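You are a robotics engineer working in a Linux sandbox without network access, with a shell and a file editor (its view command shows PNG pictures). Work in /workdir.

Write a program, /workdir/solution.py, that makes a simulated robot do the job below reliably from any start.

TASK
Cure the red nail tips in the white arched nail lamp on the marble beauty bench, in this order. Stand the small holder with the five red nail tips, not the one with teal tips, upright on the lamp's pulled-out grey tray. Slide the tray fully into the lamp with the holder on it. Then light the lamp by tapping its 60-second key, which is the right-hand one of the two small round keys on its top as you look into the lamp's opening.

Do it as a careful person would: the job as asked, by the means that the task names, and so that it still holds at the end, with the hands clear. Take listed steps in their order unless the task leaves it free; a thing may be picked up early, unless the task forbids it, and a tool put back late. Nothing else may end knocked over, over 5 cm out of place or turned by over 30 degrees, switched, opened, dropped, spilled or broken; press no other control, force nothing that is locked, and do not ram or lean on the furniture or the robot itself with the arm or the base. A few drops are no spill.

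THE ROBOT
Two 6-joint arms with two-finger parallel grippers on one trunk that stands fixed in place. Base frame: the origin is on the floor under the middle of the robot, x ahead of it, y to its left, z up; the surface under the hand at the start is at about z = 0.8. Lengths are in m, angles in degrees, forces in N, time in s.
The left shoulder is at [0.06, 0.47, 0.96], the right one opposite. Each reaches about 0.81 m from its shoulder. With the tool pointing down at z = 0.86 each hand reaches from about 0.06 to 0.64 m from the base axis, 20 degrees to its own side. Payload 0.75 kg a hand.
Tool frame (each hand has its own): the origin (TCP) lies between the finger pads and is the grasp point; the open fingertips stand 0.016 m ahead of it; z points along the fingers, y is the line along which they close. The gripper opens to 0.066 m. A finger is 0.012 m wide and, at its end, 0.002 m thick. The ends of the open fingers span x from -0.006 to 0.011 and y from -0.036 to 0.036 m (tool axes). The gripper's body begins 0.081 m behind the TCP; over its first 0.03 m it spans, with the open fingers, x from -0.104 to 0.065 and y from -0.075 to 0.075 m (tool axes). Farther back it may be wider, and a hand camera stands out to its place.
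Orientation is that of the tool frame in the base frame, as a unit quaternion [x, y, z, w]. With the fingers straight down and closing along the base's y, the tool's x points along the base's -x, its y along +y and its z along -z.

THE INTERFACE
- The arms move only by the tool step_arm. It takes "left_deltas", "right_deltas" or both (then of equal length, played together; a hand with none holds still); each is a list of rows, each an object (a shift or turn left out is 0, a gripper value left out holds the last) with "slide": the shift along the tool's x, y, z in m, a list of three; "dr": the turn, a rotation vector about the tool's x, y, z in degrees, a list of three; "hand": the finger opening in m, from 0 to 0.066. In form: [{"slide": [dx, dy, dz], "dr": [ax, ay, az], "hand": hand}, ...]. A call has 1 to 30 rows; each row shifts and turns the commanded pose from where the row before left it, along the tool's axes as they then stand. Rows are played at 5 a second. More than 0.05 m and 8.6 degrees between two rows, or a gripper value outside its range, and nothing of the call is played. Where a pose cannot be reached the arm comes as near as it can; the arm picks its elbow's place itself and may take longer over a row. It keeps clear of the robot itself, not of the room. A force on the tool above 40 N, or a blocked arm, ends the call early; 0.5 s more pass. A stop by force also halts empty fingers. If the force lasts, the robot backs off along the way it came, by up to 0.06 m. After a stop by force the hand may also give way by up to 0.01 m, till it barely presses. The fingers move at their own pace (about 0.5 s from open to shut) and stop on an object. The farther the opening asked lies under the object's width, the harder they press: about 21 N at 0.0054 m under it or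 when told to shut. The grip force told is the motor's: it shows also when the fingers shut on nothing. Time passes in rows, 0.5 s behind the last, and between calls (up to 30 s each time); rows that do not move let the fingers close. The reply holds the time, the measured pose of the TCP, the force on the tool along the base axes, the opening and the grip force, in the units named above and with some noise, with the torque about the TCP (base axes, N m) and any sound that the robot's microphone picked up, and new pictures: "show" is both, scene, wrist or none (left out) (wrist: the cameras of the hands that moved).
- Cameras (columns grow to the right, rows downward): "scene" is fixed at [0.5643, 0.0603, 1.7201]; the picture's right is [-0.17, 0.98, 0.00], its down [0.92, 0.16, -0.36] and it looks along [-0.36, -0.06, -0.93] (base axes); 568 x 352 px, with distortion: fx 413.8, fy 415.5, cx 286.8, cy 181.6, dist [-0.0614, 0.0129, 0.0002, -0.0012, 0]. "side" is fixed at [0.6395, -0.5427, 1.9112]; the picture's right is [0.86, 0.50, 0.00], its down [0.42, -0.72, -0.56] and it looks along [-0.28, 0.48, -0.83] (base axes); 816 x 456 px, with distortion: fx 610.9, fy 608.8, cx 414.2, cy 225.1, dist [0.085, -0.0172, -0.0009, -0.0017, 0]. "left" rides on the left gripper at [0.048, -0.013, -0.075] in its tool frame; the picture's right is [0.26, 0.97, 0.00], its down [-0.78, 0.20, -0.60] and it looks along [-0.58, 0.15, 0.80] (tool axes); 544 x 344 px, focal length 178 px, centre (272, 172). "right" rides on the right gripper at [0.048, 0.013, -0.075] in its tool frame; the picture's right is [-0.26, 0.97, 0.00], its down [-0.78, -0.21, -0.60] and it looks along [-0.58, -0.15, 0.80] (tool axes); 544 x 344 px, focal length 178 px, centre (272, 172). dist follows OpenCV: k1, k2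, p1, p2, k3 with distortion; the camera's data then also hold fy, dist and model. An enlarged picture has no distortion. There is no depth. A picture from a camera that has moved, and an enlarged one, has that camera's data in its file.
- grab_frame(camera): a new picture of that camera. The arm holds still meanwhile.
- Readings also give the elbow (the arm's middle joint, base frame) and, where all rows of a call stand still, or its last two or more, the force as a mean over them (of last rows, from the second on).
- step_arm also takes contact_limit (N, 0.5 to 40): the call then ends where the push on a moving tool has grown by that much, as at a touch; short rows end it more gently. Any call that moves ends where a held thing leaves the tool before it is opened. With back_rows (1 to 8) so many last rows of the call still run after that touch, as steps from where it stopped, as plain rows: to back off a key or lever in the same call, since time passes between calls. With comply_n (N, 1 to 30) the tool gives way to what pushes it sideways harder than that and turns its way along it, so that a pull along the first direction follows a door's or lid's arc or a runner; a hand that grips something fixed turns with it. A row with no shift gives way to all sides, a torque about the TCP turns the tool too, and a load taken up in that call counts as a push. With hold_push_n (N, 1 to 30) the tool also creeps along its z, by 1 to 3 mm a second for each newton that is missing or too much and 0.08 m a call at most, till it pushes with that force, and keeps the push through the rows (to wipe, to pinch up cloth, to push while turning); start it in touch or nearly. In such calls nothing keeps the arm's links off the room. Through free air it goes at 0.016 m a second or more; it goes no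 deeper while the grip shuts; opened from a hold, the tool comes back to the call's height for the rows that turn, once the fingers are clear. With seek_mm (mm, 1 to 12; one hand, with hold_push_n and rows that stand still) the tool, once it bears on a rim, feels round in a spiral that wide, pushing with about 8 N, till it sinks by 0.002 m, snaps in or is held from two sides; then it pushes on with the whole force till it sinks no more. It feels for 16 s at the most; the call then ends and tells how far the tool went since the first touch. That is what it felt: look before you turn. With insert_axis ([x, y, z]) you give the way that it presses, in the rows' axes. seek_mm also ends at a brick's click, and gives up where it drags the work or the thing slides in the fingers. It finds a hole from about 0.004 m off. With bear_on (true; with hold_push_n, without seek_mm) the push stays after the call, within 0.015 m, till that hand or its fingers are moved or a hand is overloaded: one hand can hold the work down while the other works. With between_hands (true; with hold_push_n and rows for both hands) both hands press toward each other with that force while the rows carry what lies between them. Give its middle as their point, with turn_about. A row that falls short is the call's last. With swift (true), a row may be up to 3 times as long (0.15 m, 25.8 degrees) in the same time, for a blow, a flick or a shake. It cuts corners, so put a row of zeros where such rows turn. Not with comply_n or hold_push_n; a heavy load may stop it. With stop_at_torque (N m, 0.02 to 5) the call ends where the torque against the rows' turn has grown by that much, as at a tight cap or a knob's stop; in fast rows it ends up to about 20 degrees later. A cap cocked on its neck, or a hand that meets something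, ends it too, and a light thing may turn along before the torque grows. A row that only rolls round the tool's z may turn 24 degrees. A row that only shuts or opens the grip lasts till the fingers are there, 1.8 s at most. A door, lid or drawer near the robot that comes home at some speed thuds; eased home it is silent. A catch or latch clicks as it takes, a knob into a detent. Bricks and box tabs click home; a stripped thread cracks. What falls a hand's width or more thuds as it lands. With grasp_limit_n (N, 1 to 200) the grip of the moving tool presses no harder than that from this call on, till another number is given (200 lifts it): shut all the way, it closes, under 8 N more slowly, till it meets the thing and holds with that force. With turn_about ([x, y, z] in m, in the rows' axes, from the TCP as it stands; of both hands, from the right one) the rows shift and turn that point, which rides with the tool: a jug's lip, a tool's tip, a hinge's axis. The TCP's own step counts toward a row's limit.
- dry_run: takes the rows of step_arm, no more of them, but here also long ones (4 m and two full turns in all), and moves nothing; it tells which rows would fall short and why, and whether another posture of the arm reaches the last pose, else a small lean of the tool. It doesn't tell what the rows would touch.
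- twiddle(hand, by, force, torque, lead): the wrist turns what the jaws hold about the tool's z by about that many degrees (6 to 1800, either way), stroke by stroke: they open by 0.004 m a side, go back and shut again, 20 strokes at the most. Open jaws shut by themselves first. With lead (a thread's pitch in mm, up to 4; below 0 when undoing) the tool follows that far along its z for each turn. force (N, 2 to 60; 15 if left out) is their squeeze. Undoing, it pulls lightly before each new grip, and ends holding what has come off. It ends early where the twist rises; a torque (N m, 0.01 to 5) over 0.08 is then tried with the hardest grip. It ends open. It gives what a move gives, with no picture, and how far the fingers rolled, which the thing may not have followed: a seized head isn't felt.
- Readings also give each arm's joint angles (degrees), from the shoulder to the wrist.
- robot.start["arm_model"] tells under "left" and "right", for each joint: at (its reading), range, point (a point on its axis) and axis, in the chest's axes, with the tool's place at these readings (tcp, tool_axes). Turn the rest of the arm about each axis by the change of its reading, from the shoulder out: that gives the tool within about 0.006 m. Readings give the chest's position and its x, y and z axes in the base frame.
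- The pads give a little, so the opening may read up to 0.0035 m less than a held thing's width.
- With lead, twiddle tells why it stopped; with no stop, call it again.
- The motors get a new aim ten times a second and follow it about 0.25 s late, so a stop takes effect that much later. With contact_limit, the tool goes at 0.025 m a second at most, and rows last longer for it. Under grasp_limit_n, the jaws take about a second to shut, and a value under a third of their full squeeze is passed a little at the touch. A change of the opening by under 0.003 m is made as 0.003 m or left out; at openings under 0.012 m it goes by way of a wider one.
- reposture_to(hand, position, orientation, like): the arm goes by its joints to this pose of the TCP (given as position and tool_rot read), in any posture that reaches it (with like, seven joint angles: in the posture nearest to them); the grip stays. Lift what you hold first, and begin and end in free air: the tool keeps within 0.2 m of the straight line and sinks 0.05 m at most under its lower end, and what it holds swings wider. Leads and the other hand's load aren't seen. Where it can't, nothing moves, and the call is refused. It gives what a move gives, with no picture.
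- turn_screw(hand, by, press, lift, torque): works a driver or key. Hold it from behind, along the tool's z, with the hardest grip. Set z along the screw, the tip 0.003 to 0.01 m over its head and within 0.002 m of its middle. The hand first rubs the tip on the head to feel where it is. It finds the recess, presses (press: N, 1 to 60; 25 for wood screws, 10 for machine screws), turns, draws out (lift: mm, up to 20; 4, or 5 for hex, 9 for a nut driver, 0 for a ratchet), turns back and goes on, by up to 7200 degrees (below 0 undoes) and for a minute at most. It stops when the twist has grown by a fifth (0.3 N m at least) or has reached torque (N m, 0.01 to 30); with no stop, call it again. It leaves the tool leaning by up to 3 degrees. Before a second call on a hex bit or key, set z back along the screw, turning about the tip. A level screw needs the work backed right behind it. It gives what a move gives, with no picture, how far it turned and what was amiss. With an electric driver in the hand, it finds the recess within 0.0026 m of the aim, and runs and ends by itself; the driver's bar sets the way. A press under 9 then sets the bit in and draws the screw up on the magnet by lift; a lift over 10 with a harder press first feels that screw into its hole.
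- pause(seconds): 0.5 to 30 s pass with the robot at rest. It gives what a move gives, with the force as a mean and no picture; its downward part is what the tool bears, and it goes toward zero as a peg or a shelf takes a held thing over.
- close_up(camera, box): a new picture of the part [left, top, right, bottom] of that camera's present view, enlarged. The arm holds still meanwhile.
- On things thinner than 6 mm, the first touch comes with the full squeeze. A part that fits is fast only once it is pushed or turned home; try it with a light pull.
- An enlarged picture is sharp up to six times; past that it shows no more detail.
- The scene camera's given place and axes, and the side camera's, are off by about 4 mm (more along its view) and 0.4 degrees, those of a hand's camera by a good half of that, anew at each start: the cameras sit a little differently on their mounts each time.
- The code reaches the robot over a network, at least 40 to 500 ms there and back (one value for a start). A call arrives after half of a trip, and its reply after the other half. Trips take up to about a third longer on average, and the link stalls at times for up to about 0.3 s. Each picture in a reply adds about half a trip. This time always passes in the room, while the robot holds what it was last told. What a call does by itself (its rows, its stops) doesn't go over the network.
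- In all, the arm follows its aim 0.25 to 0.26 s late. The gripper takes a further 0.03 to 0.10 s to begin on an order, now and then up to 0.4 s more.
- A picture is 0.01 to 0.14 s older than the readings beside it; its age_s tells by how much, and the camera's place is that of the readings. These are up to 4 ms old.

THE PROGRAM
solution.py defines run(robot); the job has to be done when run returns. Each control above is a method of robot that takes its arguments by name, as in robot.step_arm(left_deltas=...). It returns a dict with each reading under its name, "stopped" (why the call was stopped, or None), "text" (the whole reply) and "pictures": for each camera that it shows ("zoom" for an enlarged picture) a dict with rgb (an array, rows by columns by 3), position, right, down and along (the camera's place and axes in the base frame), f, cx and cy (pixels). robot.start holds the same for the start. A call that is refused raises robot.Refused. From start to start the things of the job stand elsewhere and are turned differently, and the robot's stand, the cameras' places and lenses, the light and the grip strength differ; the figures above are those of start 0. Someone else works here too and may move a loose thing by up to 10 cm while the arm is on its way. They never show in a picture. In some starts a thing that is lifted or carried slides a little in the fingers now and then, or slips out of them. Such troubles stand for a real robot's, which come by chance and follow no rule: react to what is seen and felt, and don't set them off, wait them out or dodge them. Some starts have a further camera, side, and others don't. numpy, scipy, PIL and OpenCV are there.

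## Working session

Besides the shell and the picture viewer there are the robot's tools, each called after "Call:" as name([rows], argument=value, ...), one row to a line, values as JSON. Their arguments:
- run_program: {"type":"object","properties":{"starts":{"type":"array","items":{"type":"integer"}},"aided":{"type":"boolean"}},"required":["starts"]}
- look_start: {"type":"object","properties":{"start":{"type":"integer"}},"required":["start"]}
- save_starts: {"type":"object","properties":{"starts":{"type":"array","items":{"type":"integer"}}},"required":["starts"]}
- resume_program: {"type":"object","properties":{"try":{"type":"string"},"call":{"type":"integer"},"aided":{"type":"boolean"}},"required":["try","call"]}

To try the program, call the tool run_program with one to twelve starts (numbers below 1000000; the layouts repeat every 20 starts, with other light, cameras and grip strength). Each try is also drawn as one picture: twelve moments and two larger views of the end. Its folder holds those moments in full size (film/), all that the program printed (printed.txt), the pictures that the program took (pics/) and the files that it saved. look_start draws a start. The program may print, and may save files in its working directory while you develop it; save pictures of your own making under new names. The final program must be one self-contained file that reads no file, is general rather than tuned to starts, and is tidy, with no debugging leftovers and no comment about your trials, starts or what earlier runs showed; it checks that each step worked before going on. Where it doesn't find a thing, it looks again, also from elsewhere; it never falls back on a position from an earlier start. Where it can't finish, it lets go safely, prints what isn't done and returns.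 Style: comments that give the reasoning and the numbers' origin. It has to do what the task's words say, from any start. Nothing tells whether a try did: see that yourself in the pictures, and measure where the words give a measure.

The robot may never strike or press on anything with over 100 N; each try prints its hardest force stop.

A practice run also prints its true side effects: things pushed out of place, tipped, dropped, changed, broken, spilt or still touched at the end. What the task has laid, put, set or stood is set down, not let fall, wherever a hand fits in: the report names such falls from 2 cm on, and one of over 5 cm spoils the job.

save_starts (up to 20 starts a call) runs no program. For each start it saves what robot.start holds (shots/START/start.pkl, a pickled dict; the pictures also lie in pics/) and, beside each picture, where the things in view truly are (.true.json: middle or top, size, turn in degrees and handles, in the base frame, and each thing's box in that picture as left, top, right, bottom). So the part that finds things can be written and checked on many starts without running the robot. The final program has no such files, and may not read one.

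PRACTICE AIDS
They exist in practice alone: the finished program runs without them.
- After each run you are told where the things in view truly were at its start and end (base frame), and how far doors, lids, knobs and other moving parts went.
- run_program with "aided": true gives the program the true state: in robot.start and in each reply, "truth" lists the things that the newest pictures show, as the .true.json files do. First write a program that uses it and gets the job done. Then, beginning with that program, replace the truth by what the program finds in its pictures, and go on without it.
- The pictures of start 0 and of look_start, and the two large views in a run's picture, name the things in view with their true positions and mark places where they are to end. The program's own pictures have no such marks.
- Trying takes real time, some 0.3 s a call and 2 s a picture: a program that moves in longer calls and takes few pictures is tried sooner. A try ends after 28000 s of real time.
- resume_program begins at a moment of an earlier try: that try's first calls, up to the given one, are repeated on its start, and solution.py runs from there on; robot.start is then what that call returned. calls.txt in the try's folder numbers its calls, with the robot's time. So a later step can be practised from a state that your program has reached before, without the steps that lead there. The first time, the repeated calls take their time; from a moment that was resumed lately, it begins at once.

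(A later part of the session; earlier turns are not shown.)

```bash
        points, owners, colours, shares = [], [], [], []
        for group, colour, rim, pixels in hulls:
            run = np.r_[0, np.cumsum(norm(np.roll(pixels, -1, axis=0) - pixels, axis=1))]
            steps = np.linspace(0, run[-1], int(np.clip(run[-1] / 2, 8, 100)), endpoint=False)
            spots = np.transpose([np.interp(steps, run, np.r_[row, row[0]]) for row in rim.T])
            seen = apply(places[group], spots)
            at = self.project(seen)
            keep = (at > 3).all(axis=1) & (at < self.size - 4).all(axis=1) & (seen[:, 2] > 0.01)
            keep[keep] = ~self.hidden[tuple(at[keep].round().astype(int).T[::-1])]
            shares.append(keep.mean())
            for *_, other in hulls:
                if other is not pixels:
                    keep &= [cv2.pointPolygonTest(other, tuple(spot), True) < -1 for spot in at]
            points.append(spots[keep])
            owners += [group] * keep.sum()
            colours += [colour] * keep.sum()
        return np.vstack(points), np.array(owners, int), np.array(colours, str), np.mean(shares)

    def edge_distance(self, colour):
        """Pixels to the nearest edge of a colour, below 0 inside it."""
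        mask = self.masks[colour].astype(np.uint8)
        signed = np.clip(cv2.distanceTransform(1 - mask, cv2.DIST_L2, 5)
                         - cv2.distanceTransform(mask, cv2.DIST_L2, 5), -30, 30)
        return cv2.GaussianBlur(signed - 0.5 * np.sign(signed), (0, 0), 0.8)

    def best_shift(self, groups, places, roam):
        """The shift of the whole picture, up to roam pixels, at which the parts cover most."""
        score = 0
        for colour in {colour for parts in groups for colour, _ in parts} - {"black"}:
            drawn = self.paint(apply(place, body) for parts, place in zip(groups, places)
                               for kind, body in parts if kind == colour)
            around = cv2.dilate(drawn, np.ones((9, 9))) - drawn
            found = np.where(self.hidden, 0, np.where(self.masks[colour], 1, -0.3))
            score = score + cv2.matchTemplate(np.pad(found, roam).astype(np.float32),
                                              np.float32(drawn - 0.4 * around), cv2.TM_CCORR)
        return np.array(np.unravel_index(score.argmax(), score.shape)[::-1]) - roam

    def fit(self, groups, place, values, covariance, roam=0):
        """Adjust values so that the parts' outlines fall on the picture's edges.

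        groups are lists of parts, place(values) gives each group's pose in the camera's
        axes, and values and covariance are what is believed beforehand."""
        root, count = np.linalg.cholesky(covariance), len(values)
        distances = {colour: self.edge_distance(colour)
                     for colour in sorted({colour for parts in groups for colour, _ in parts})}
        # The unknowns are in standard deviations.  The last ones let each colour's patches be
        # a little fatter or thinner than the parts, as blur makes them.
        unknowns = np.zeros(count + len(distances))

        def places(unknowns):
            return np.array(place(values + root @ unknowns[:count]))

        def seen_points(unknowns):
            mine = places(unknowns)[owners]
            return np.einsum("nij,nj->ni", mine[:, :3, :3], points) + mine[:, :3, 3]

        def misses(unknowns):
            seen = seen_points(unknowns)
            at, miss = self.project(seen), np.zeros(len(seen))
            for (colour, distance), fatter in zip(distances.items(), unknowns[count:]):
                mine = colours == colour
                miss[mine] = map_coordinates(distance, at[mine].T[::-1], order=1,
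                                             mode="nearest") + 0.7 * fatter
            # An edge is good to 0.7 pixels, and the shapes are good to 0.3 mm.
            return miss / np.hypot(0.7, 0.0003 * self.picture["f"] / seen[:, 2])

        def softened(unknowns, width):
            miss = misses(unknowns) / width
            return np.r_[0.5 * np.sign(miss) * np.sqrt(np.log1p(miss ** 2)), unknowns]

        for width in [None] * (roam > 0) + [5, 2.5, 1.2, 1]:
            points, owners, colours, seen = self.outline(groups, places(unknowns))
            if len(points) < 20:
                return Fit(values, covariance, 0, 0)
            if width is None:
                aim = self.project(seen_points(unknowns))
                aim += self.best_shift(groups, places(unknowns), roam)
                result = least_squares(lambda u: np.r_[
                    (self.project(seen_points(u)) - aim).ravel() / np.sqrt(len(aim)), u], unknowns)
            else:
                result = least_squares(softened, unknowns, args=(width,), max_nfev=12)
            unknowns = result.x
        left = inv(result.jac.T @ result.jac)[:count, :count]
        return Fit(values + root @ unknowns[:count], root @ left @ root.T, seen,
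                   np.mean(np.abs(misses(unknowns)) < 1.6))

    def fit_holder(self, camera, colour, guess, doubt, roam=0):
        """The pose of a holder near a guess, and the fit; doubt is per axis of the holder."""
        def place(values):
            return [inv(camera) @ guess @ nudge(values)]

        fit = self.fit([TIPS[colour]], place, np.zeros(6), spread(doubt), roam)
        return guess @ nudge(fit.values), fit


# --------------------------------------------------------------------------- moving

JOINTS = [0, 1, 3, 4, 5, 6]  # of the seven that are read, the third does not move
SHOULDER, ELBOW, FOREARM, WRIST = 1, 2, 3, 4

# By how much a joint's order must lead it while it turns forward (first row) or backward:
# friction and sag, measured in free moves.  The shoulder's is for a reach of 0.4 m.
LEADS = DEG * np.array([[0.1, -0.3, -0.1, 0.15, 0.25, 0.15],
                        [-0.2, -2.1, -0.9, -0.15, -0.15, -0.25]])

# What an arm's calibration holds, with the deviations to be expected: the joints' offsets,
# the arm's stand against the fixed camera, and a small rest that holds only near one look.
OFFSETS, STAND, REST = slice(0, 6), slice(6, 12), slice(12, 18)
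REST_DOUBT = spread([0.0008] * 3, [0.25 * DEG] * 3)
CALIBRATION_DOUBT = spread(np.array([0.7, 0.7, 0.7, 2.5, 2.5, 2.5]) * DEG,
                           [0.012, 0.012, 0.008], np.array([0.2, 0.2, 1.0]) * DEG,
                           np.sqrt(np.diag(REST_DOUBT)))


class Arm:
    """One arm, moved in true poses: calibration and friction are allowed for in here."""

    def __init__(self, robot, name):
        self.robot, self.name = robot, name
        self.side = 1 if name == "left" else -1
        start, model = robot.start, robot.start["arm_model"][name]
        chest = pose(start["chest position"])
        self.zero = np.array(model["at"])[JOINTS] * DEG
        self.limits = np.array(model["range"])[JOINTS].T * DEG
        self.pivots = apply(chest, model["point"])[JOINTS]
        axes = np.array(model["axis"])[JOINTS]
        self.axes = axes / norm(axes, axis=1, keepdims=True)
        self.twists = np.zeros((6, 4, 4))
        self.twists[:, :3, :3] = [np.cross(np.eye(3), axis) for axis in self.axes]
        self.twists[:, :3, 3] = np.cross(self.pivots, self.axes)
        self.tool_at_zero = chest @ pose(model["tcp"])
        self.tool_at_zero[:3, :3] = Rotation.from_matrix(
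            np.transpose(model["tool_axes"])).as_matrix()

        self.calibration, self.doubt = np.zeros(18), CALIBRATION_DOUBT.copy()
        self.calibrated = self.parked = False
        self.leads, self.backward = LEADS.copy(), np.zeros(6, int)
        self.note(start)
        self.order = None  # the commanded joint angles; None while they are not known
        self.mount = inv(self.forward(self.joints)[0]) @ View(start["pictures"][name]).pose

    # ---- kinematics

    def forward(self, joints):
        """The tool's pose at these joint angles, and its Jacobian."""
        chain, pivots, axes = np.eye(4), [], []
        for twist, pivot, axis, angle in zip(self.twists, self.pivots, self.axes,
                                             joints - self.zero):
            pivots.append(apply(chain, pivot))
            axes.append(chain[:3, :3] @ axis)
            chain = chain @ (np.eye(4) + np.sin(angle) * twist
                             + (1 - np.cos(angle)) * twist @ twist)
        tool = chain @ self.tool_at_zero
        return tool, np.hstack([np.cross(axes, tool[:3, 3] - np.array(pivots)), axes]).T

    def inverse(self, tool, joints):
        """The joint angles near the given ones that reach a pose, or None."""
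        for _ in range(25):
            now, jacobian = self.forward(joints)
            miss = difference(now, tool)
            if np.abs(miss).max() < 1e-5:
                return joints
            step = np.linalg.solve(jacobian.T @ jacobian + 1e-5 * np.eye(6), jacobian.T @ miss)
            joints = joints + step * min(1, 0.4 / np.abs(step).max())
        return None

    def true_pose(self, joints, calibration):
        tool = self.forward(joints + calibration[OFFSETS])[0]
        return nudge(calibration[STAND]) @ tool @ nudge(calibration[REST])

    @property
    def tool(self):
        return self.true_pose(self.joints, self.calibration)

    def joints_for(self, tool, near=None):
        """The readings at which the tool truly has this pose, or None."""
        offsets = self.calibration[OFFSETS]
        bare = inv(nudge(self.calibration[STAND])) @ tool @ inv(nudge(self.calibration[REST]))
        if near is None:
            # Elbow up and the tool down, swung to the pose's bearing and rolled to its heading.
            near = np.array([0, 30, 70, 0, 70, 0]) * DEG
            to_pose, to_zero = (p[:3, 3] - self.pivots[0] for p in (tool, self.tool_at_zero))
            swing = np.arctan2(to_pose[1], to_pose[0]) - np.arctan2(to_zero[1], to_zero[0])
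            near[0] = self.zero[0] + swing * self.axes[0, 2]
            now, jacobian = self.forward(near)
            near[5] = difference(now, tool)[3:] @ jacobian[3:, 5]
        joints = self.inverse(bare, near + offsets)
        return None if joints is None else joints - offsets

    def strain(self, tool):
        """0 for an easy pose, growing toward the arm's limits, infinite beyond them.

        The arm is straight at an elbow reading of 11 degrees and gets hard to steer well
        before that; near a wrist reading of 0 the forearm would have to spin."""
        joints = self.joints_for(tool)
        if joints is None:
            return np.inf
        room = np.minimum(joints - self.limits[0], self.limits[1] - joints).min()
        margins = np.array([joints[ELBOW] - 38 * DEG, joints[WRIST] - 14 * DEG, room - 8 * DEG])
        if margins.min() < 0:
            return np.inf
        return np.sum(np.maximum(0, 1 - margins / (25 * DEG)) ** 2)

    def within_reach(self, tool):
        """A pose to look from, drawn toward the shoulder as far as ease demands."""
        inward = (self.pivots[0] - tool[:3, 3]) * (1, 1, 0)
        options = [pose(k * 0.01 * inward / norm(inward)) @ tool for k in range(20)]
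        return next((option for option in options if self.strain(option) < 0.5), tool)

    # ---- motion

    def note(self, reply):
        """Take in a reply.  Its pose is told more finely than its joint angles."""
        self.reply = reply
        read = pose(reply[self.name + "_position"],
                    Rotation.from_quat(reply[self.name + "_tool_rot"]).as_rotvec())
        rough = np.array(reply[self.name + "_joint angles"])[JOINTS] * DEG
        fine = self.inverse(read, rough)
        self.joints = rough if fine is None else fine
        self.opening = reply[self.name + "_finger_gap"]

    def lead(self, joints, backward):
        return self.leads[backward, range(6)] * self.lead_scale(joints)

    def lead_scale(self, joints):
        """The shoulder's friction grows with the lever of the hand's weight."""
        hand = apply(self.forward(joints)[0], (0, 0, -0.15))
        scale = np.ones(6)
        scale[SHOULDER] = max(norm((hand - self.pivots[0])[:2]), 0.15) / 0.4
        return scale

    def jump(self, order):
        """Go by the joints.  This is the one way to make the commanded pose known."""
        tool = self.forward(order)[0]
        before = self.joints
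        self.note(self.robot.reposture_to(
            hand=self.name, position=tool[:3, 3].tolist(),
            orientation=Rotation.from_matrix(tool[:3, :3]).as_quat().tolist(),
            like=np.insert(order / DEG, 2, 0).tolist()))
        moved = np.abs(self.joints - before) > 0.15 * DEG
        self.backward = np.where(moved, self.joints < before, self.backward)
        self.order = None if self.reply["stopped"] else order

    def play(self, rows, **options):
        """Play rows; False if the call ended early, which leaves the order unknown."""
        self.parked = False
        for first in range(0, len(rows), 30):
            self.note(self.robot.step_arm(**{self.name + "_deltas": rows[first:first + 30]},
                                          **options))
            if self.reply["stopped"] or "out of reach" in self.reply["text"]:
                self.order = None
                return False
        return True

    def rows(self, poses):
        """The rows that lead through commanded poses, the first of which is the present one."""
        rows, last = [], poses[0]
        for goal in poses[1:]:
            for point in line(last, goal, 0.045, 8 * DEG):  # inside a row's limits
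                step = difference(np.eye(4), inv(last) @ point)
                rows.append({"slide": step[:3].tolist(), "dr": (step[3:] / DEG).tolist()})
                last = point
        return rows

    def move(self, *goals, step=0.02, pushing=False, **options):
        """Go straight through true poses, each joint's order leading it against its friction.

        What the lead is off by just now is carried into the move, so that short moves correct
        it.  It fades as a joint turns, unless the tool is pushing and needs it for the load."""
        known, start = self.order is not None, self.joints
        backward = self.backward.copy()
        order = self.order if known else start
        extra = (order - start - self.lead(start, backward)) * known
        joints, turning_point, last = start, start, self.tool
        poses = [self.forward(order)[0]]
        for goal in goals:
            for point in line(last, goal, step):
                before, joints = joints, self.joints_for(point, joints)
                if joints is None or np.abs(joints - before).max() > 30 * DEG:
                    raise Trouble(f"the {self.name} arm cannot reach")
                # A joint counts as reversed once it is 0.12 degrees back from its farthest.
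                gained = (joints - turning_point) * (1 - 2 * backward)
                reverses = gained < -0.12 * DEG
                turning_point = np.where((gained > 0) | reverses, joints, turning_point)
                backward = np.where(reverses, 1 - backward, backward)
                if not pushing:
                    extra = extra * ~reverses * np.exp(-np.abs(joints - before) / (8 * DEG))
                order = joints + self.lead(joints, backward) + extra
                poses.append(self.forward(order)[0])
            last = goal
        self.backward = backward
        if not self.play(self.rows(poses), **options):
            return False
        if not known:
            self.jump(order)
        elif not pushing:
            turned = (self.joints - start) * (1 - 2 * backward) > 1 * DEG
            error = (order - self.joints - self.lead(joints, backward)) / self.lead_scale(joints)
            self.leads[backward, range(6)] += 0.25 * turned * error
        self.order = order
        return True

    def go(self, *goals, **options):
        if not self.move(*goals, **options):
            raise Trouble(f"the {self.name} arm was stopped ({self.reply['stopped']})")

    def miss(self, goal):
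        """From where the fingertips are to where they should be."""
        return apply(goal, FINGERTIP) - apply(self.tool, FINGERTIP)

    def settle(self, goal, across=0.001, upward=0.003, **options):
        """Go to a pose and correct till the fingertips are near enough, four times at most."""
        for _ in range(4):
            self.go(goal, **options)
            miss = self.miss(goal)
            if norm(miss[:2]) < across and abs(miss[2]) < upward:
                break

    def grip(self, opening):
        self.play([{"hand": opening}, {}, {}])

    def park(self):
        """Draw the hand in, high beside its own shoulder, out of the fixed cameras' way."""
        if self.parked:
            return
        if self.tool[2, 3] < BENCH + 0.16:
            self.go(self.within_reach(raised(self.tool, BENCH + 0.19 - self.tool[2, 3])))
        self.jump(self.joints_for(hand_pose((0.2, 0.35 * self.side, BENCH + 0.27), 0, 0)))
        self.parked = True

    # ---- the hand's camera

    @property
    def camera(self):
        return self.tool @ self.mount

    def look(self):
        reply = self.robot.grab_frame(camera=self.name)
        self.note(reply)
        return self.without_fingers(View(reply["pictures"][self.name]))

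    def without_fingers(self, view):
        view.hide(apply(inv(self.mount), finger(side, self.opening)) for side in (-1, 1))
        return view

    def find_mount(self, views):
        """Shift the camera on the hand till the open fingers' edges are where it sees them."""
        (tip, left, right, thick), (back, far_left, far_right, far_thick) = FINGER[:2]
        to_camera, points, normals = inv(self.mount), [], []
        for side in (-1, 1):
            ends = np.array([(far_right, far_thick, back), (right, thick, tip), (right, 0, tip),
                             (left, 0, tip), (far_left, 0, back)])
            ends = apply(to_camera, (ends + (0, self.opening / 2, 0)) * (1, side, 1))
            for first, second in (ends[0:2], ends[2:4], ends[3:5]):
                along = views[0].project(second) - views[0].project(first)
                points += list(np.linspace(first, second, 12)[1:-1])
                normals += [side * np.array([-along[1], along[0]]) / norm(along)] * 10
        slopes = [np.gradient(view.light)[::-1] for view in views]

        def sharpness(shift_mm):
            at = views[0].project(points - 0.001 * shift_mm[..., None, :])
            total = 0
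            for slope in slopes:
                rise = sum(map_coordinates(part, [at[..., 1], at[..., 0]], order=1) * normal
                           for part, normal in zip(slope, np.transpose(normals)))
                total = total + np.sqrt(np.maximum(rise, 0) + 0.001).mean(axis=-1)
            return total

        grid = np.array(list(product(np.arange(-9.0, 10), repeat=3)))
        rough = grid[sharpness(grid).argmax()]
        fine = minimize(lambda shift: -sharpness(shift), rough, method="Nelder-Mead", options={
            "initial_simplex": rough + 0.5 * np.eye(4, 3), "xatol": 0.03}).x
        self.mount = self.mount @ pose(0.001 * fine)

    def sight_lamp(self, view, joints, lamp, slide, slide_doubt=0.0005, roam=0):
        """Improve the calibration by a view of the lamp.  Gives the tray's slide, or None."""
        values, doubt = np.r_[self.calibration, slide], np.zeros((19, 19))
        values[REST] = 0
        doubt[:12, :12], doubt[REST, REST], doubt[18, 18] = (self.doubt[:12, :12], REST_DOUBT,
                                                             slide_doubt ** 2)

        def place(values):
            top = inv(self.true_pose(joints, values) @ self.mount) @ lamp
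            return top, top @ pose((values[18], 0, 0))

        fit = view.fit([LAMP_TOP, TRAY_FRONT], place, values, doubt, roam)
        if not trusted(fit):
            return None
        self.calibration, self.doubt = fit.values[:18], fit.covariance[:18, :18]
        return fit.values[18]


# --------------------------------------------------------------------------- the job

# The fingertips take the holder's low base from just above the bench.  It is carried with
# its underside 14 mm over the other holder's tips.
GRIP_HEIGHT = 0.0015
CARRY_HEIGHT = 0.040
# Where the holder is to stand: a little ahead of the middle of the tray (x = -0.105), which
# keeps the gripper's body off the lamp's face.
STAND_X = -0.117
# A holder's doubt along its own axes and about them, as seen from afar and from the hand.
ROUGH_DOUBT = [0.006, 0.006, 0.002, 2 * DEG, 2 * DEG, 6 * DEG]
CLOSE_DOUBT = [0.008, 0.008, 0.004, 1 * DEG, 3 * DEG, 5 * DEG]
# From these the lamp is seen with the wrist turned three ways, which tells its offsets
# apart: fingertips in the lamp's axes, heading and tilt, for the left arm.
CALIBRATION_VIEWS = [((-0.23, 0.00, 0.15), -5, 8), ((-0.19, 0.05, 0.12), -40, 15),
                     ((-0.13, 0.07, 0.12), -85, 15)]

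Transfer = namedtuple("Transfer", "cost arm grasp opening goal")


class Job:
    def __init__(self, robot):
        self.robot = robot
        self.arms = [Arm(robot, "left"), Arm(robot, "right")]
        self.lamp = self.red = self.teal = None
        self.slide = 0.0  # how far the tray is in

    # ---- finding things

    def overviews(self):
        """Views of the bench: the fixed cameras first, then the hands' from above."""
        for arm in self.arms:
            arm.park()
        for name in ("scene", "side"):
            if name in self.robot.start["pictures"]:
                view = View(self.robot.grab_frame(camera=name)["pictures"][name])
                yield name, view, view.pose
        for arm in self.arms:
            arm.grip(WIDE)
            for y in (0.15, 0.0):
                arm.go(arm.within_reach(hand_pose((0.33, y * arm.side, BENCH + 0.2), 0, 0)))
                yield arm.name, arm.look(), arm.camera
            arm.park()

    def close_up(self, name, view, camera, points):
        """An enlarged view of the part of a picture that holds the points."""
        at = view.project(apply(inv(camera), points))
        low = np.clip(at.min(axis=0) - 12, 0, view.size - 24)
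        high = np.clip(at.max(axis=0) + 12, low + 24, view.size)
        reply = self.robot.close_up(camera=name, box=[int(edge) for edge in (*low, *high)])
        return View(reply["pictures"]["zoom"])

    def find_lamp(self):
        """Find the two keys and the display, then make sure by the tray's front."""
        for name, view, camera in self.overviews():
            glow = (view.tint > 0.06) & (view.light > 0.2)
            for guess in view.search(camera, LAMP_TOP, glow):
                def place(values):
                    top = inv(camera) @ guess @ nudge(values)
                    return top, top @ pose((self.slide, 0, 0))

                around = np.vstack([corners(DISPLAY_BLOCK), corners(LIP_BLOCK),
                                    corners(KNOB_BLOCK)])
                zoom = self.close_up(name, view, camera, apply(guess, around))
                top = zoom.fit([LAMP_TOP], lambda values: place(values)[:1], np.zeros(6),
                               spread(0.005, 0.005, 0.002, np.array([0.5, 0.5, 5]) * DEG), 10)
                fit = zoom.fit([LAMP_TOP, TRAY_FRONT], place, top.values,
                               spread(0.003, 0.003, 0.004, np.array([1, 1, 1.5]) * DEG))
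                if trusted(fit):
                    found = guess @ nudge(fit.values)
                    self.lamp = pose((*found[:2, 3], BENCH), (0, 0, heading_of(found)))
                    return
        raise Trouble("the lamp is not to be seen")

    def find_holder(self, colour, name, view, camera):
        for guess in view.search(camera, TIPS[colour], view.masks[colour]):
            zoom = self.close_up(name, view, camera, apply(guess, corners(HOLDER_BLOCK)))
            # The tips are not quite in the middle, so it matters which way round they are.
            found, fit = max((zoom.fit_holder(camera, colour, guess @ pose(turn=(0, 0, turn)),
                                              ROUGH_DOUBT, 20) for turn in (0, np.pi)),
                             key=lambda result: result[1].matched)
            if trusted(fit):
                return found
        return None

    def survey(self, red_too=True):
        """Find the holders anew, since either may have been moved."""
        teal = red = None
        for name, view, camera in self.overviews():
            if teal is None:
                teal = self.find_holder("teal", name, view, camera)
            if red is None and red_too:
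                red = self.find_holder("red", name, view, camera)
            if teal is not None and (red is not None or not red_too):
                break
        self.teal = teal
        if red_too:
            if red is None:
                raise Trouble("the holder with the red tips is not to be seen")
            self.red = red

    def calibrate(self, arm):
        if arm.calibrated:
            return
        arm.calibration, arm.doubt = np.zeros(18), CALIBRATION_DOUBT.copy()
        arm.grip(WIDE)
        looks = []
        for (x, y, z), heading, tilt in CALIBRATION_VIEWS:
            arm.go(arm.within_reach(
                self.lamp @ hand_pose((x, y * arm.side, z), heading * arm.side, tilt)))
            looks.append((arm.look(), arm.joints))
        arm.find_mount([view for view, _ in looks])
        good = 0
        for view, joints in looks:
            # 6 degrees and a centimetre are up to 45 pixels, till one view has been fitted.
            good += arm.sight_lamp(arm.without_fingers(view), joints, self.lamp, self.slide,
                                   roam=12 if good else 45) is not None
        if good < 2:
            raise Trouble(f"the {arm.name} hand's camera does not recognise the lamp")
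        arm.calibrated = True

    @property
    def tray(self):
        return self.lamp @ pose((self.slide, 0, 0))

    def obstacles(self):
        things = [(self.lamp, LAMP_BLOCK)]
        things += [(self.tray, block) for block in (PLATE_BLOCK, LIP_BLOCK, KNOB_BLOCK)]
        return things + ([] if self.teal is None else [(self.teal, HOLDER_BLOCK)])

    # ---- step 1: the holder onto the tray

    def plan_transfer(self, arms):
        """Choose the arm, the grasp (in the holder's axes) and the holder's place on the tray.

        The fingers close across the holder.  They may tilt along it, which the arm needs to
        reach the tray; it ends across the tray, where it has the most room."""
        obstacles, plans = self.obstacles(), []
        load = lattice(HOLDER_BLOCK, 0.012)
        for arm, flip, tilt in product(arms, (0, 180), (0, 10, 20, 28, 36)):
            grasps = []
            for along, opening in product((0, -0.012, 0.012), (0.050, 0.044, 0.040)):
                height = GRIP_HEIGHT + HALF_TIP * np.sin(tilt * DEG)
                grasp = hand_pose((along, 0, height), flip, tilt)
                room = min(clearance(apply(self.red @ grasp, hand_points(opening)), obstacles),
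                           (opening - HOLDER_WIDTH) / 2)
                grasps.append((crowding(room, 0.009) + 25 * abs(along), grasp, opening))
            cost, grasp, opening = min(grasps, key=lambda option: option[0])
            pick = self.red @ grasp
            cost += tilt / 30 + arm.strain(pick) + arm.strain(raised(pick, 0.05))
            if np.isinf(cost):
                continue
            moving = np.vstack([hand_points(0.046), apply(inv(grasp), load)])
            for skew in (0, 15):
                heading = (skew - 90) * arm.side - flip
                goal = self.tray @ pose((STAND_X, 0.004 * arm.side, FLOOR), (0, 0, heading * DEG))
                place = goal @ grasp
                above = raised(place, CARRY_HEIGHT - FLOOR)
                way = line(raised(pick, CARRY_HEIGHT), above, 0.03, 15 * DEG)
                room = min(clearance(apply(point, moving), obstacles) for point in way)
                room = min(room, clearance(apply(place, GRIPPER_BODY), obstacles))
                total = cost + skew / 40 + 2 * arm.strain(above) + crowding(room, 0.014)
                plans.append(Transfer(total, arm, grasp, opening, goal))
        best = min(plans, key=lambda plan: plan.cost, default=None)
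        if best is None or np.isinf(best.cost):
            raise Trouble("no arm can take the holder to the tray")
        return best

    def sight_red(self, arm, guess, doubt=CLOSE_DOUBT, roam=25):
        found, fit = arm.look().fit_holder(arm.camera, "red", guess, doubt, roam)
        if not trusted(fit):
            raise Trouble("the holder is not where it was")
        return found

    def stands_on_tray(self):
        """Whether the red holder is upright and all of its foot is on the tray's floor."""
        local = inv(self.tray) @ self.red
        foot = apply(local, corners(HOLDER_BLOCK)[::2])
        low, high = np.array(PLATE_BLOCK)[:, :2]
        return (lean_of(local) < 6 * DEG and abs(local[2, 3] - FLOOR) < 0.004
                and (foot[:, :2] > low + 0.002).all() and (foot[:, :2] < high - 0.004).all())

    def pick_up(self, plan):
        arm = plan.arm
        arm.grip(plan.opening)
        # Come in along the fingers: the holder stays in view, and they sweep no new room.
        far = self.red @ plan.grasp @ pose((0, 0, -0.085))
        arm.go(raised(far, max(0, arm.tool[2, 3] - far[2, 3])), far)
        for back in (0.065, 0.042):
            arm.go(self.red @ plan.grasp @ pose((0, 0, -back)))
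            self.red = self.sight_red(arm, self.red)
        pick = self.red @ plan.grasp
        arm.settle(pick @ pose((0, 0, -0.034)), upward=0.004)
        arm.settle(pick @ pose((0, 0, -0.010)), across=0.0015, step=0.006, contact_limit=15)
        self.red = self.sight_red(arm, self.red)
        pick = self.red @ plan.grasp
        if norm(arm.miss(pick @ pose((0, 0, -0.010)))) > 0.007:
            raise Trouble("the holder has shifted")
        arm.go(raised(pick, 0.002), step=0.004, contact_limit=15)
        arm.settle(pick, across=0.002, upward=0.0012, step=0.004, contact_limit=15)
        arm.grip(0.0)
        self.check_hold(arm)

    @staticmethod
    def check_hold(arm):
        # The pads give, so the opening may read 3.5 mm less than the width.
        if not HOLDER_WIDTH - 0.006 < arm.opening < HOLDER_WIDTH + 0.004:
            raise Trouble("the holder is not between the fingers")

    def held(self, arm, guess):
        """How the holder sits in the hand (tool's axes); it may slide there at any time."""
        self.check_hold(arm)
        doubt = [0.005, 0.001, 0.004, 1.5 * DEG, 8 * DEG, 1.5 * DEG]
        return inv(arm.tool) @ self.sight_red(arm, arm.tool @ guess, doubt, 0)

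    def load_tray(self):
        self.survey()
        plan = self.plan_transfer(self.arms)
        arm = plan.arm
        self.calibrate(arm)
        self.pick_up(plan)
        arm.go(raised(arm.tool, BENCH + CARRY_HEIGHT - self.red[2, 3]), step=0.01)
        held = self.held(arm, inv(plan.grasp))
        arm.go(raised(plan.goal, CARRY_HEIGHT - FLOOR) @ inv(held), step=0.015)
        for height in (0.014, 0.004):
            held = self.held(arm, held)
            arm.go(raised(plan.goal, height) @ inv(held), step=0.006)
        held = self.held(arm, held)
        arm.settle(raised(plan.goal, -0.0005) @ inv(held), across=0.004, upward=0.0012,
                   step=0.004, contact_limit=15)
        self.red = arm.tool @ held
        arm.grip(0.048)
        arm.go(arm.tool @ pose((0, 0, -0.05)), step=0.01)
        self.red = self.sight_red(arm, self.red)
        if not self.stands_on_tray():
            raise Trouble("the holder does not stand on the tray")

    # ---- step 2: the tray into the lamp

    def push_pose(self, arm, y, slide, tilt):
        """Shut fingers against the lip's face; their leading corner is half way up it."""
        tip = (LIP_BLOCK[0][0] + slide - HALF_TIP * np.cos(tilt * DEG), y,
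               0.0115 - HALF_TIP * np.sin(tilt * DEG))
        return self.lamp @ hand_pose(tip, -15 * arm.side, tilt)

    def plan_push(self):
        """Choose the arm, the spot on the lip, and the tilts at the way's start and end."""
        others = [(self.lamp, LAMP_BLOCK)]
        others += [] if self.teal is None else [(self.teal, HOLDER_BLOCK)]
        hand, plans = hand_points(0), []
        for arm, y, first, last in product(self.arms, (-0.05, -0.036, -0.024, 0.024, 0.036, 0.05),
                                           (15, 28), (32, 42)):
            start = self.push_pose(arm, y, self.slide - 0.008, first)
            end = self.push_pose(arm, y, TRAVEL, last)
            cost = arm.strain(start) + 2 * arm.strain(end) + 6 * abs(y) + (last - first) / 100
            if np.isfinite(cost):
                room = min(clearance(apply(point, hand), others) for point in line(start, end))
                room = min(room, clearance(apply(start, hand), others + [(self.tray, KNOB_BLOCK)]))
                plans.append((cost + crowding(room, 0.012), arm, y, first, last))
        best = min(plans, key=lambda plan: plan[0], default=[np.inf])
        if np.isinf(best[0]):
            raise Trouble("no arm can push the tray")
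        return best[1:]

    def sight_tray(self, arm, doubt):
        """Measure the tray's slide against the keys, with both between the open fingers."""
        arm.go(arm.within_reach(self.tray @ hand_pose((-0.21, 0, 0.125), -8 * arm.side, 15)))
        arm.grip(WIDE)
        view = arm.look()
        slide = arm.sight_lamp(view, arm.joints, self.lamp, self.slide, doubt)
        if slide is None:
            raise Trouble("the tray is not to be seen")
        self.slide = slide
        return view

    def close_tray(self):
        self.survey(red_too=False)
        arm, y, first, last = self.plan_push()
        self.calibrate(arm)
        self.sight_tray(arm, 0.004)
        arm.grip(0.0)
        start = self.push_pose(arm, y, self.slide - 0.008, first)
        arm.go(raised(start, 0.07), raised(start, 0.04))
        arm.settle(raised(start, 0.03), across=0.0015)
        arm.go(raised(start, 0.004), step=0.006, contact_limit=15)
        arm.settle(start, across=0.003, upward=0.002, step=0.006, contact_limit=15)
        begin, reached = self.slide, self.slide - 0.008
        for _ in range(16):
            slide = min(reached + 0.016, TRAVEL + 0.002)
            tilt = np.interp(slide, (begin, TRAVEL), (first, last))
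            goal = self.push_pose(arm, y, slide, tilt)
            free = arm.move(goal, step=0.004, pushing=True)
            miss = arm.miss(goal) @ self.lamp[:3, :3]
            reached = slide - miss[0]
            print("push", round(slide, 4), round(reached, 4), (miss * 1000).round(1),
                  arm.reply[arm.name + "_ft_force"], free)
            if not free or reached > TRAVEL + 0.0005:
                break
        self.slide = min(reached, TRAVEL)
        arm.go(raised(arm.tool @ pose((0, 0, -0.03)), 0.03))
        self.sight_tray(arm, 0.004)
        if self.slide < TRAVEL - 0.0015:
            raise Trouble("the tray is not fully in")

    # ---- step 3: the key

    def key_pose(self, arm, tilt):
        """The shut fingers' lowest corner on the key's middle, pointing from the shoulder."""
        outward = KEY_60 - apply(inv(self.lamp), arm.pivots[0])
        tool = hand_pose(KEY_60, np.arctan2(outward[1], outward[0]) / DEG, tilt)
        return self.lamp @ tool @ pose((-HALF_TIP, 0, 0))

    def light_lamp(self):
        arm, tilt = min(product(self.arms, (25, 32, 39, 46)), key=lambda option: option[1] / 40
                        + 2 * option[0].strain(raised(self.key_pose(*option), 0.03)))
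        self.calibrate(arm)
        key = self.key_pose(arm, tilt)
        arm.grip(0.0)
        arm.go(raised(key @ pose((0, 0, -0.04)), 0.03), key @ pose((0, 0, -0.04)))
        arm.sight_lamp(arm.look(), arm.joints, self.lamp, self.slide)
        arm.settle(raised(key, 0.02), across=0.0015)
        arm.go(raised(key, 0.008), step=0.004)
        down = inv(arm.tool)[:3, :3] @ (0, 0, -1)
        arm.play([{"slide": (0.003 * down).tolist()}] * 9 + [{"slide": (-0.02 * down).tolist()}] * 2,
                 contact_limit=7, back_rows=2)
        print(arm.reply["text"].split("\n")[-3:], arm.miss(key))
        arm.order = None
        arm.go(raised(key @ pose((0, 0, -0.04)), 0.02))
        arm.look()
        arm.park()
        view = View(self.robot.grab_frame(camera="scene")["pictures"]["scene"])
        self.close_up("scene", view, view.pose, apply(self.lamp, corners(LAMP_BLOCK)))


def crowding(room, enough):
    """The cost of having only so much room; none if it is enough, infinite at a touch."""
    return np.inf if room <= 0 else 6 * max(0, 1 - room / enough) ** 2


def run(robot):
    job = Job(robot)
    job.find_lamp()
    job.load_tray()
    job.close_tray()
    job.light_lamp()
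E
cat > dev/tail.py <<'E'


# ---- development only: logging
import pickle, traceback, time
np.set_printoptions(precision=1, suppress=True, linewidth=200)
_LOG, _FITS, _N = [], [], [0]
_run, _fit, _move, _init = run, View.fit, Arm.move, Job.__init__
_J = []
def _jinit(self, robot):
    _init(self, robot); _J.append(self)
Job.__init__ = _jinit
def _dfit(self, groups, place, values, covariance, roam=0):
    f = _fit(self, groups, place, values, covariance, roam)
    d = f.values - values
    print(f"  fit#{len(_FITS)} c{_N[0]} {groups[0][0][0]} seen {f.seen:.2f} match {f.matched:.2f}", *( (d[:3]*1000, d[3:6]/DEG) if len(d) == 6 else
          (f.values[:6]/DEG, f.values[6:9]*1000, f.values[12:15]*1000, 'slide %.1f' % (f.values[-1]*1000))))
    im = self.picture['rgb'][:, :, ::-1].copy(); im[self.hidden] = im[self.hidden] // 2 + np.uint8([60, 0, 0])
    pl = np.array(place(f.values)); pts, own, _, _ = self.outline(groups, pl)
    for p, o in zip(pts, own):
        u = self.project(apply(pl[o], p)).round().astype(int); im[u[1], u[0]] = (0, 255, 0)
    cv2.imwrite(f'fit{len(_FITS):03d}.jpg', im, [cv2.IMWRITE_JPEG_QUALITY, 92]); _FITS.append(1)
    return f
View.fit = _dfit
def _dmove(self, *goals, **k):
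    ok = _move(self, *goals, **k)
    print(f"    mv c{_N[0]} {self.name[0]} t{self.reply['time']} to", apply(goals[-1], FINGERTIP)*1000, 'miss', self.miss(goals[-1])*1000, 'F', self.reply[self.name+'_ft_force'], 'el %.0f wr %.0f' % (self.joints[2]/DEG, self.joints[4]/DEG), 'gap', self.opening, '' if ok else self.reply['stopped'])
    return ok
Arm.move = _dmove
def _wrap(name):
    f = getattr(Job, name)
    def g(self, *a, **k):
        r = f(self, *a, **k)
        if name == 'plan_transfer': print('PLAN', round(r.cost, 2), r.arm.name, 'tilt %.0f' % (180 - lean_of(r.grasp)/DEG), r.grasp[:3, 3]*1000, r.opening, 'goal %.0f' % (heading_of(r.goal)/DEG))
        elif name == 'plan_push': print('PUSHPLAN', r[0].name, r[1:])
        else: print(name.upper(), 't', self.arms[0].reply['time'], self.arms[1].reply['time'], *[f"{n} {getattr(self, n)[:3, 3]*1000} {heading_of(getattr(self, n))/DEG:.1f}" for n in ('lamp', 'red', 'teal') if getattr(self, n) is not None])
        return r
    setattr(Job, name, g)
for _n in ('plan_transfer', 'plan_push', 'survey', 'find_lamp', 'load_tray', 'close_tray'): _wrap(_n)
class _Proxy:
    def __init__(self, robot): self._r = robot; self.start = robot.start; self.Refused = robot.Refused
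    def __getattr__(self, name):
        def call(**k):
            r = getattr(self._r, name)(**k); _N[0] += 1; _LOG.append((name, k, r))
            for l in r['text'].split('\n'):
                if any(w in l for w in ('sound', 'heard', 'click', 'thud', 'beep', 'microphone')): print('SOUND', _N[0], l)
            return r
        return call
def run(robot):
    _LOG.append(('start', {}, robot.start))
    try: _run(_Proxy(robot))
    except Exception: print(traceback.format_exc())
    pickle.dump(_LOG, open('log.pkl', 'wb'))
    print('\n' * 1600)
E
cat > dev/build.sh <<'E'
cd /workdir; cat dev/main.py dev/tail.py > solution.py; python3 -c "import solution"
E
sed -i "/^    print('\\\\n' \* 1600)/d" dev/tail.py; sh dev/build.sh
cat > dev/t11.py <<'E'
import sys,pickle,json,glob,time; sys.path.insert(0,'dev')
from main import *
import main
np.set_printoptions(precision=3,suppress=True,linewidth=200)
class R: pass
for s in range(20):
    r=R(); r.start=pickle.load(open(f'shots/{s}/start.pkl','rb')); job=Job(r); th={}
    for f in glob.glob(f'shots/{s}/pics/*.true.json'):
        for t in json.load(open(f))['things']: th[(t['name'],tuple(t.get('centre',[0])))]=t
    for t in th.values():
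        if t['name']=='nail lamp': job.lamp=pose((t['centre'][0]-0.037,t['centre'][1],0.8))
        if t['name']=='nail tip stand': setattr(job,'teal' if t['yaw']==-90 else 'red',pose((*t['centre'][:2],0.8),(0,0,t['yaw']*DEG)))
    t0=time.time(); v=View(r.start['pictures']['scene']); o=''
    for parts,mask,T in((LAMP_TOP,(v.tint>0.06)&(v.light>0.2),job.lamp),(TIPS['red'],v.masks['red'],job.red),(TIPS['teal'],v.masks['teal'],job.teal)):
        o+=str([int(norm(g[:2,3]-T[:2,3])*1000) for g in v.search(v.pose,parts,mask)])
    t1=time.time(); p=job.plan_transfer(job.arms); t2=time.time(); q=job.plan_push()
    print(s,o,'%.2f'%p.cost,p.arm.name,'tilt %.0f'%(180-lean_of(p.grasp)/DEG),apply(p.grasp,FINGERTIP)[0].round(3),p.opening,'%.0f'%(heading_of(p.goal)/DEG),'|',q[0].name,q[1:],'%.1f %.1f %.1f'%(t1-t0,t2-t1,time.time()-t2))
E
python3 dev/t11.py
```

```text
0 [10, 186, 243][8, 31, 350][362, 6, 322] 1.98 right tilt 28 0.0 0.05 -105 | left (0.036, 28, 32) 1.7 0.2 0.1
1 [2, 150, 342][3, 43, 37][358, 398, 2] 1.93 left tilt 28 0.0 0.05 105 | right (-0.024, 28, 32) 1.7 0.2 0.1
2 [2, 149, 179][4, 39, 55][227, 3, 267] 3.43 left tilt 28 0.0 0.04 -75 | right (-0.024, 28, 32) 1.7 0.2 0.1
3 [8, 232, 267][5, 36, 44][230, 5, 190] 2.11 left tilt 28 0.0 0.05 -75 | right (-0.024, 28, 32) 1.7 0.2 0.1
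4 [8, 96, 501][4][3, 43] 2.55 right tilt 36 0.0 0.05 75 | right (-0.036, 28, 32) 1.7 0.2 0.1
5 [6, 46, 34][8, 450, 420][288, 8, 46] 3.01 left tilt 28 0.0 0.05 -75 | right (-0.05, 28, 32) 1.7 0.2 0.1
6 [8, 96, 380][6][248, 6, 208] 3.01 left tilt 20 0.0 0.05 -75 | right (-0.024, 28, 32) 1.7 0.2 0.1
7 [6, 254, 247][8, 36, 59][448, 408, 8] 1.63 left tilt 28 0.0 0.05 105 | right (-0.024, 28, 32) 1.8 0.2 0.1
8 [6, 146, 213][4, 53, 362][5, 43, 37] 2.64 left tilt 36 0.012 0.05 -75 | left (0.024, 15, 32) 1.7 0.2 0.1
9 [10, 173, 101][10, 40, 43][342, 382, 303] 2.07 left tilt 36 0.0 0.05 105 | right (-0.024, 28, 32) 1.7 0.2 0.2
10 [5, 284, 384][5, 45, 48][4, 38] 1.58 left tilt 28 0.0 0.05 -75 | right (-0.024, 28, 32) 1.7 0.2 0.1
11 [1, 242, 265][1, 41, 333][6, 55] 1.60 right tilt 28 0.0 0.05 75 | right (-0.024, 28, 32) 1.7 0.3 0.1
12 [7, 100, 265][3, 437, 461][268, 6, 308] 2.06 left tilt 36 0.0 0.05 -75 | right (-0.024, 15, 32) 1.7 0.2 0.2
13 [2, 104, 270][6, 298, 272][433, 473, 393] 1.58 left tilt 28 0.0 0.05 -75 | right (-0.024, 28, 32) 1.7 0.2 0.1
14 [12, 211, 302][11, 43, 39][415, 455] 1.60 right tilt 28 0.0 0.05 75 | right (-0.024, 28, 32) 1.6 0.2 0.1
15 [0, 213, 262][5, 365, 390][362, 6, 323] 1.64 right tilt 28 0.0 0.05 -105 | right (-0.024, 28, 32) 1.7 0.2 0.1
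16 [6, 96, 302][4, 427, 37][264, 2, 224] 1.58 left tilt 28 0.0 0.05 105 | left (0.024, 15, 32) 1.8 0.2 0.1
17 [4, 145, 186][5, 41, 369][251, 4, 211] 2.17 left tilt 20 0.0 0.05 -75 | left (0.024, 15, 32) 1.8 0.2 0.1
18 [2, 100, 262][5, 469, 445][2, 38, 42] 1.71 left tilt 36 0.0 0.05 105 | right (-0.024, 15, 32) 1.7 0.3 0.1
19 [4, 104, 36][2][5, 452, 410] 1.58 right tilt 28 0.0 0.05 75 | right (-0.024, 28, 32) 1.7 0.2 0.1
```

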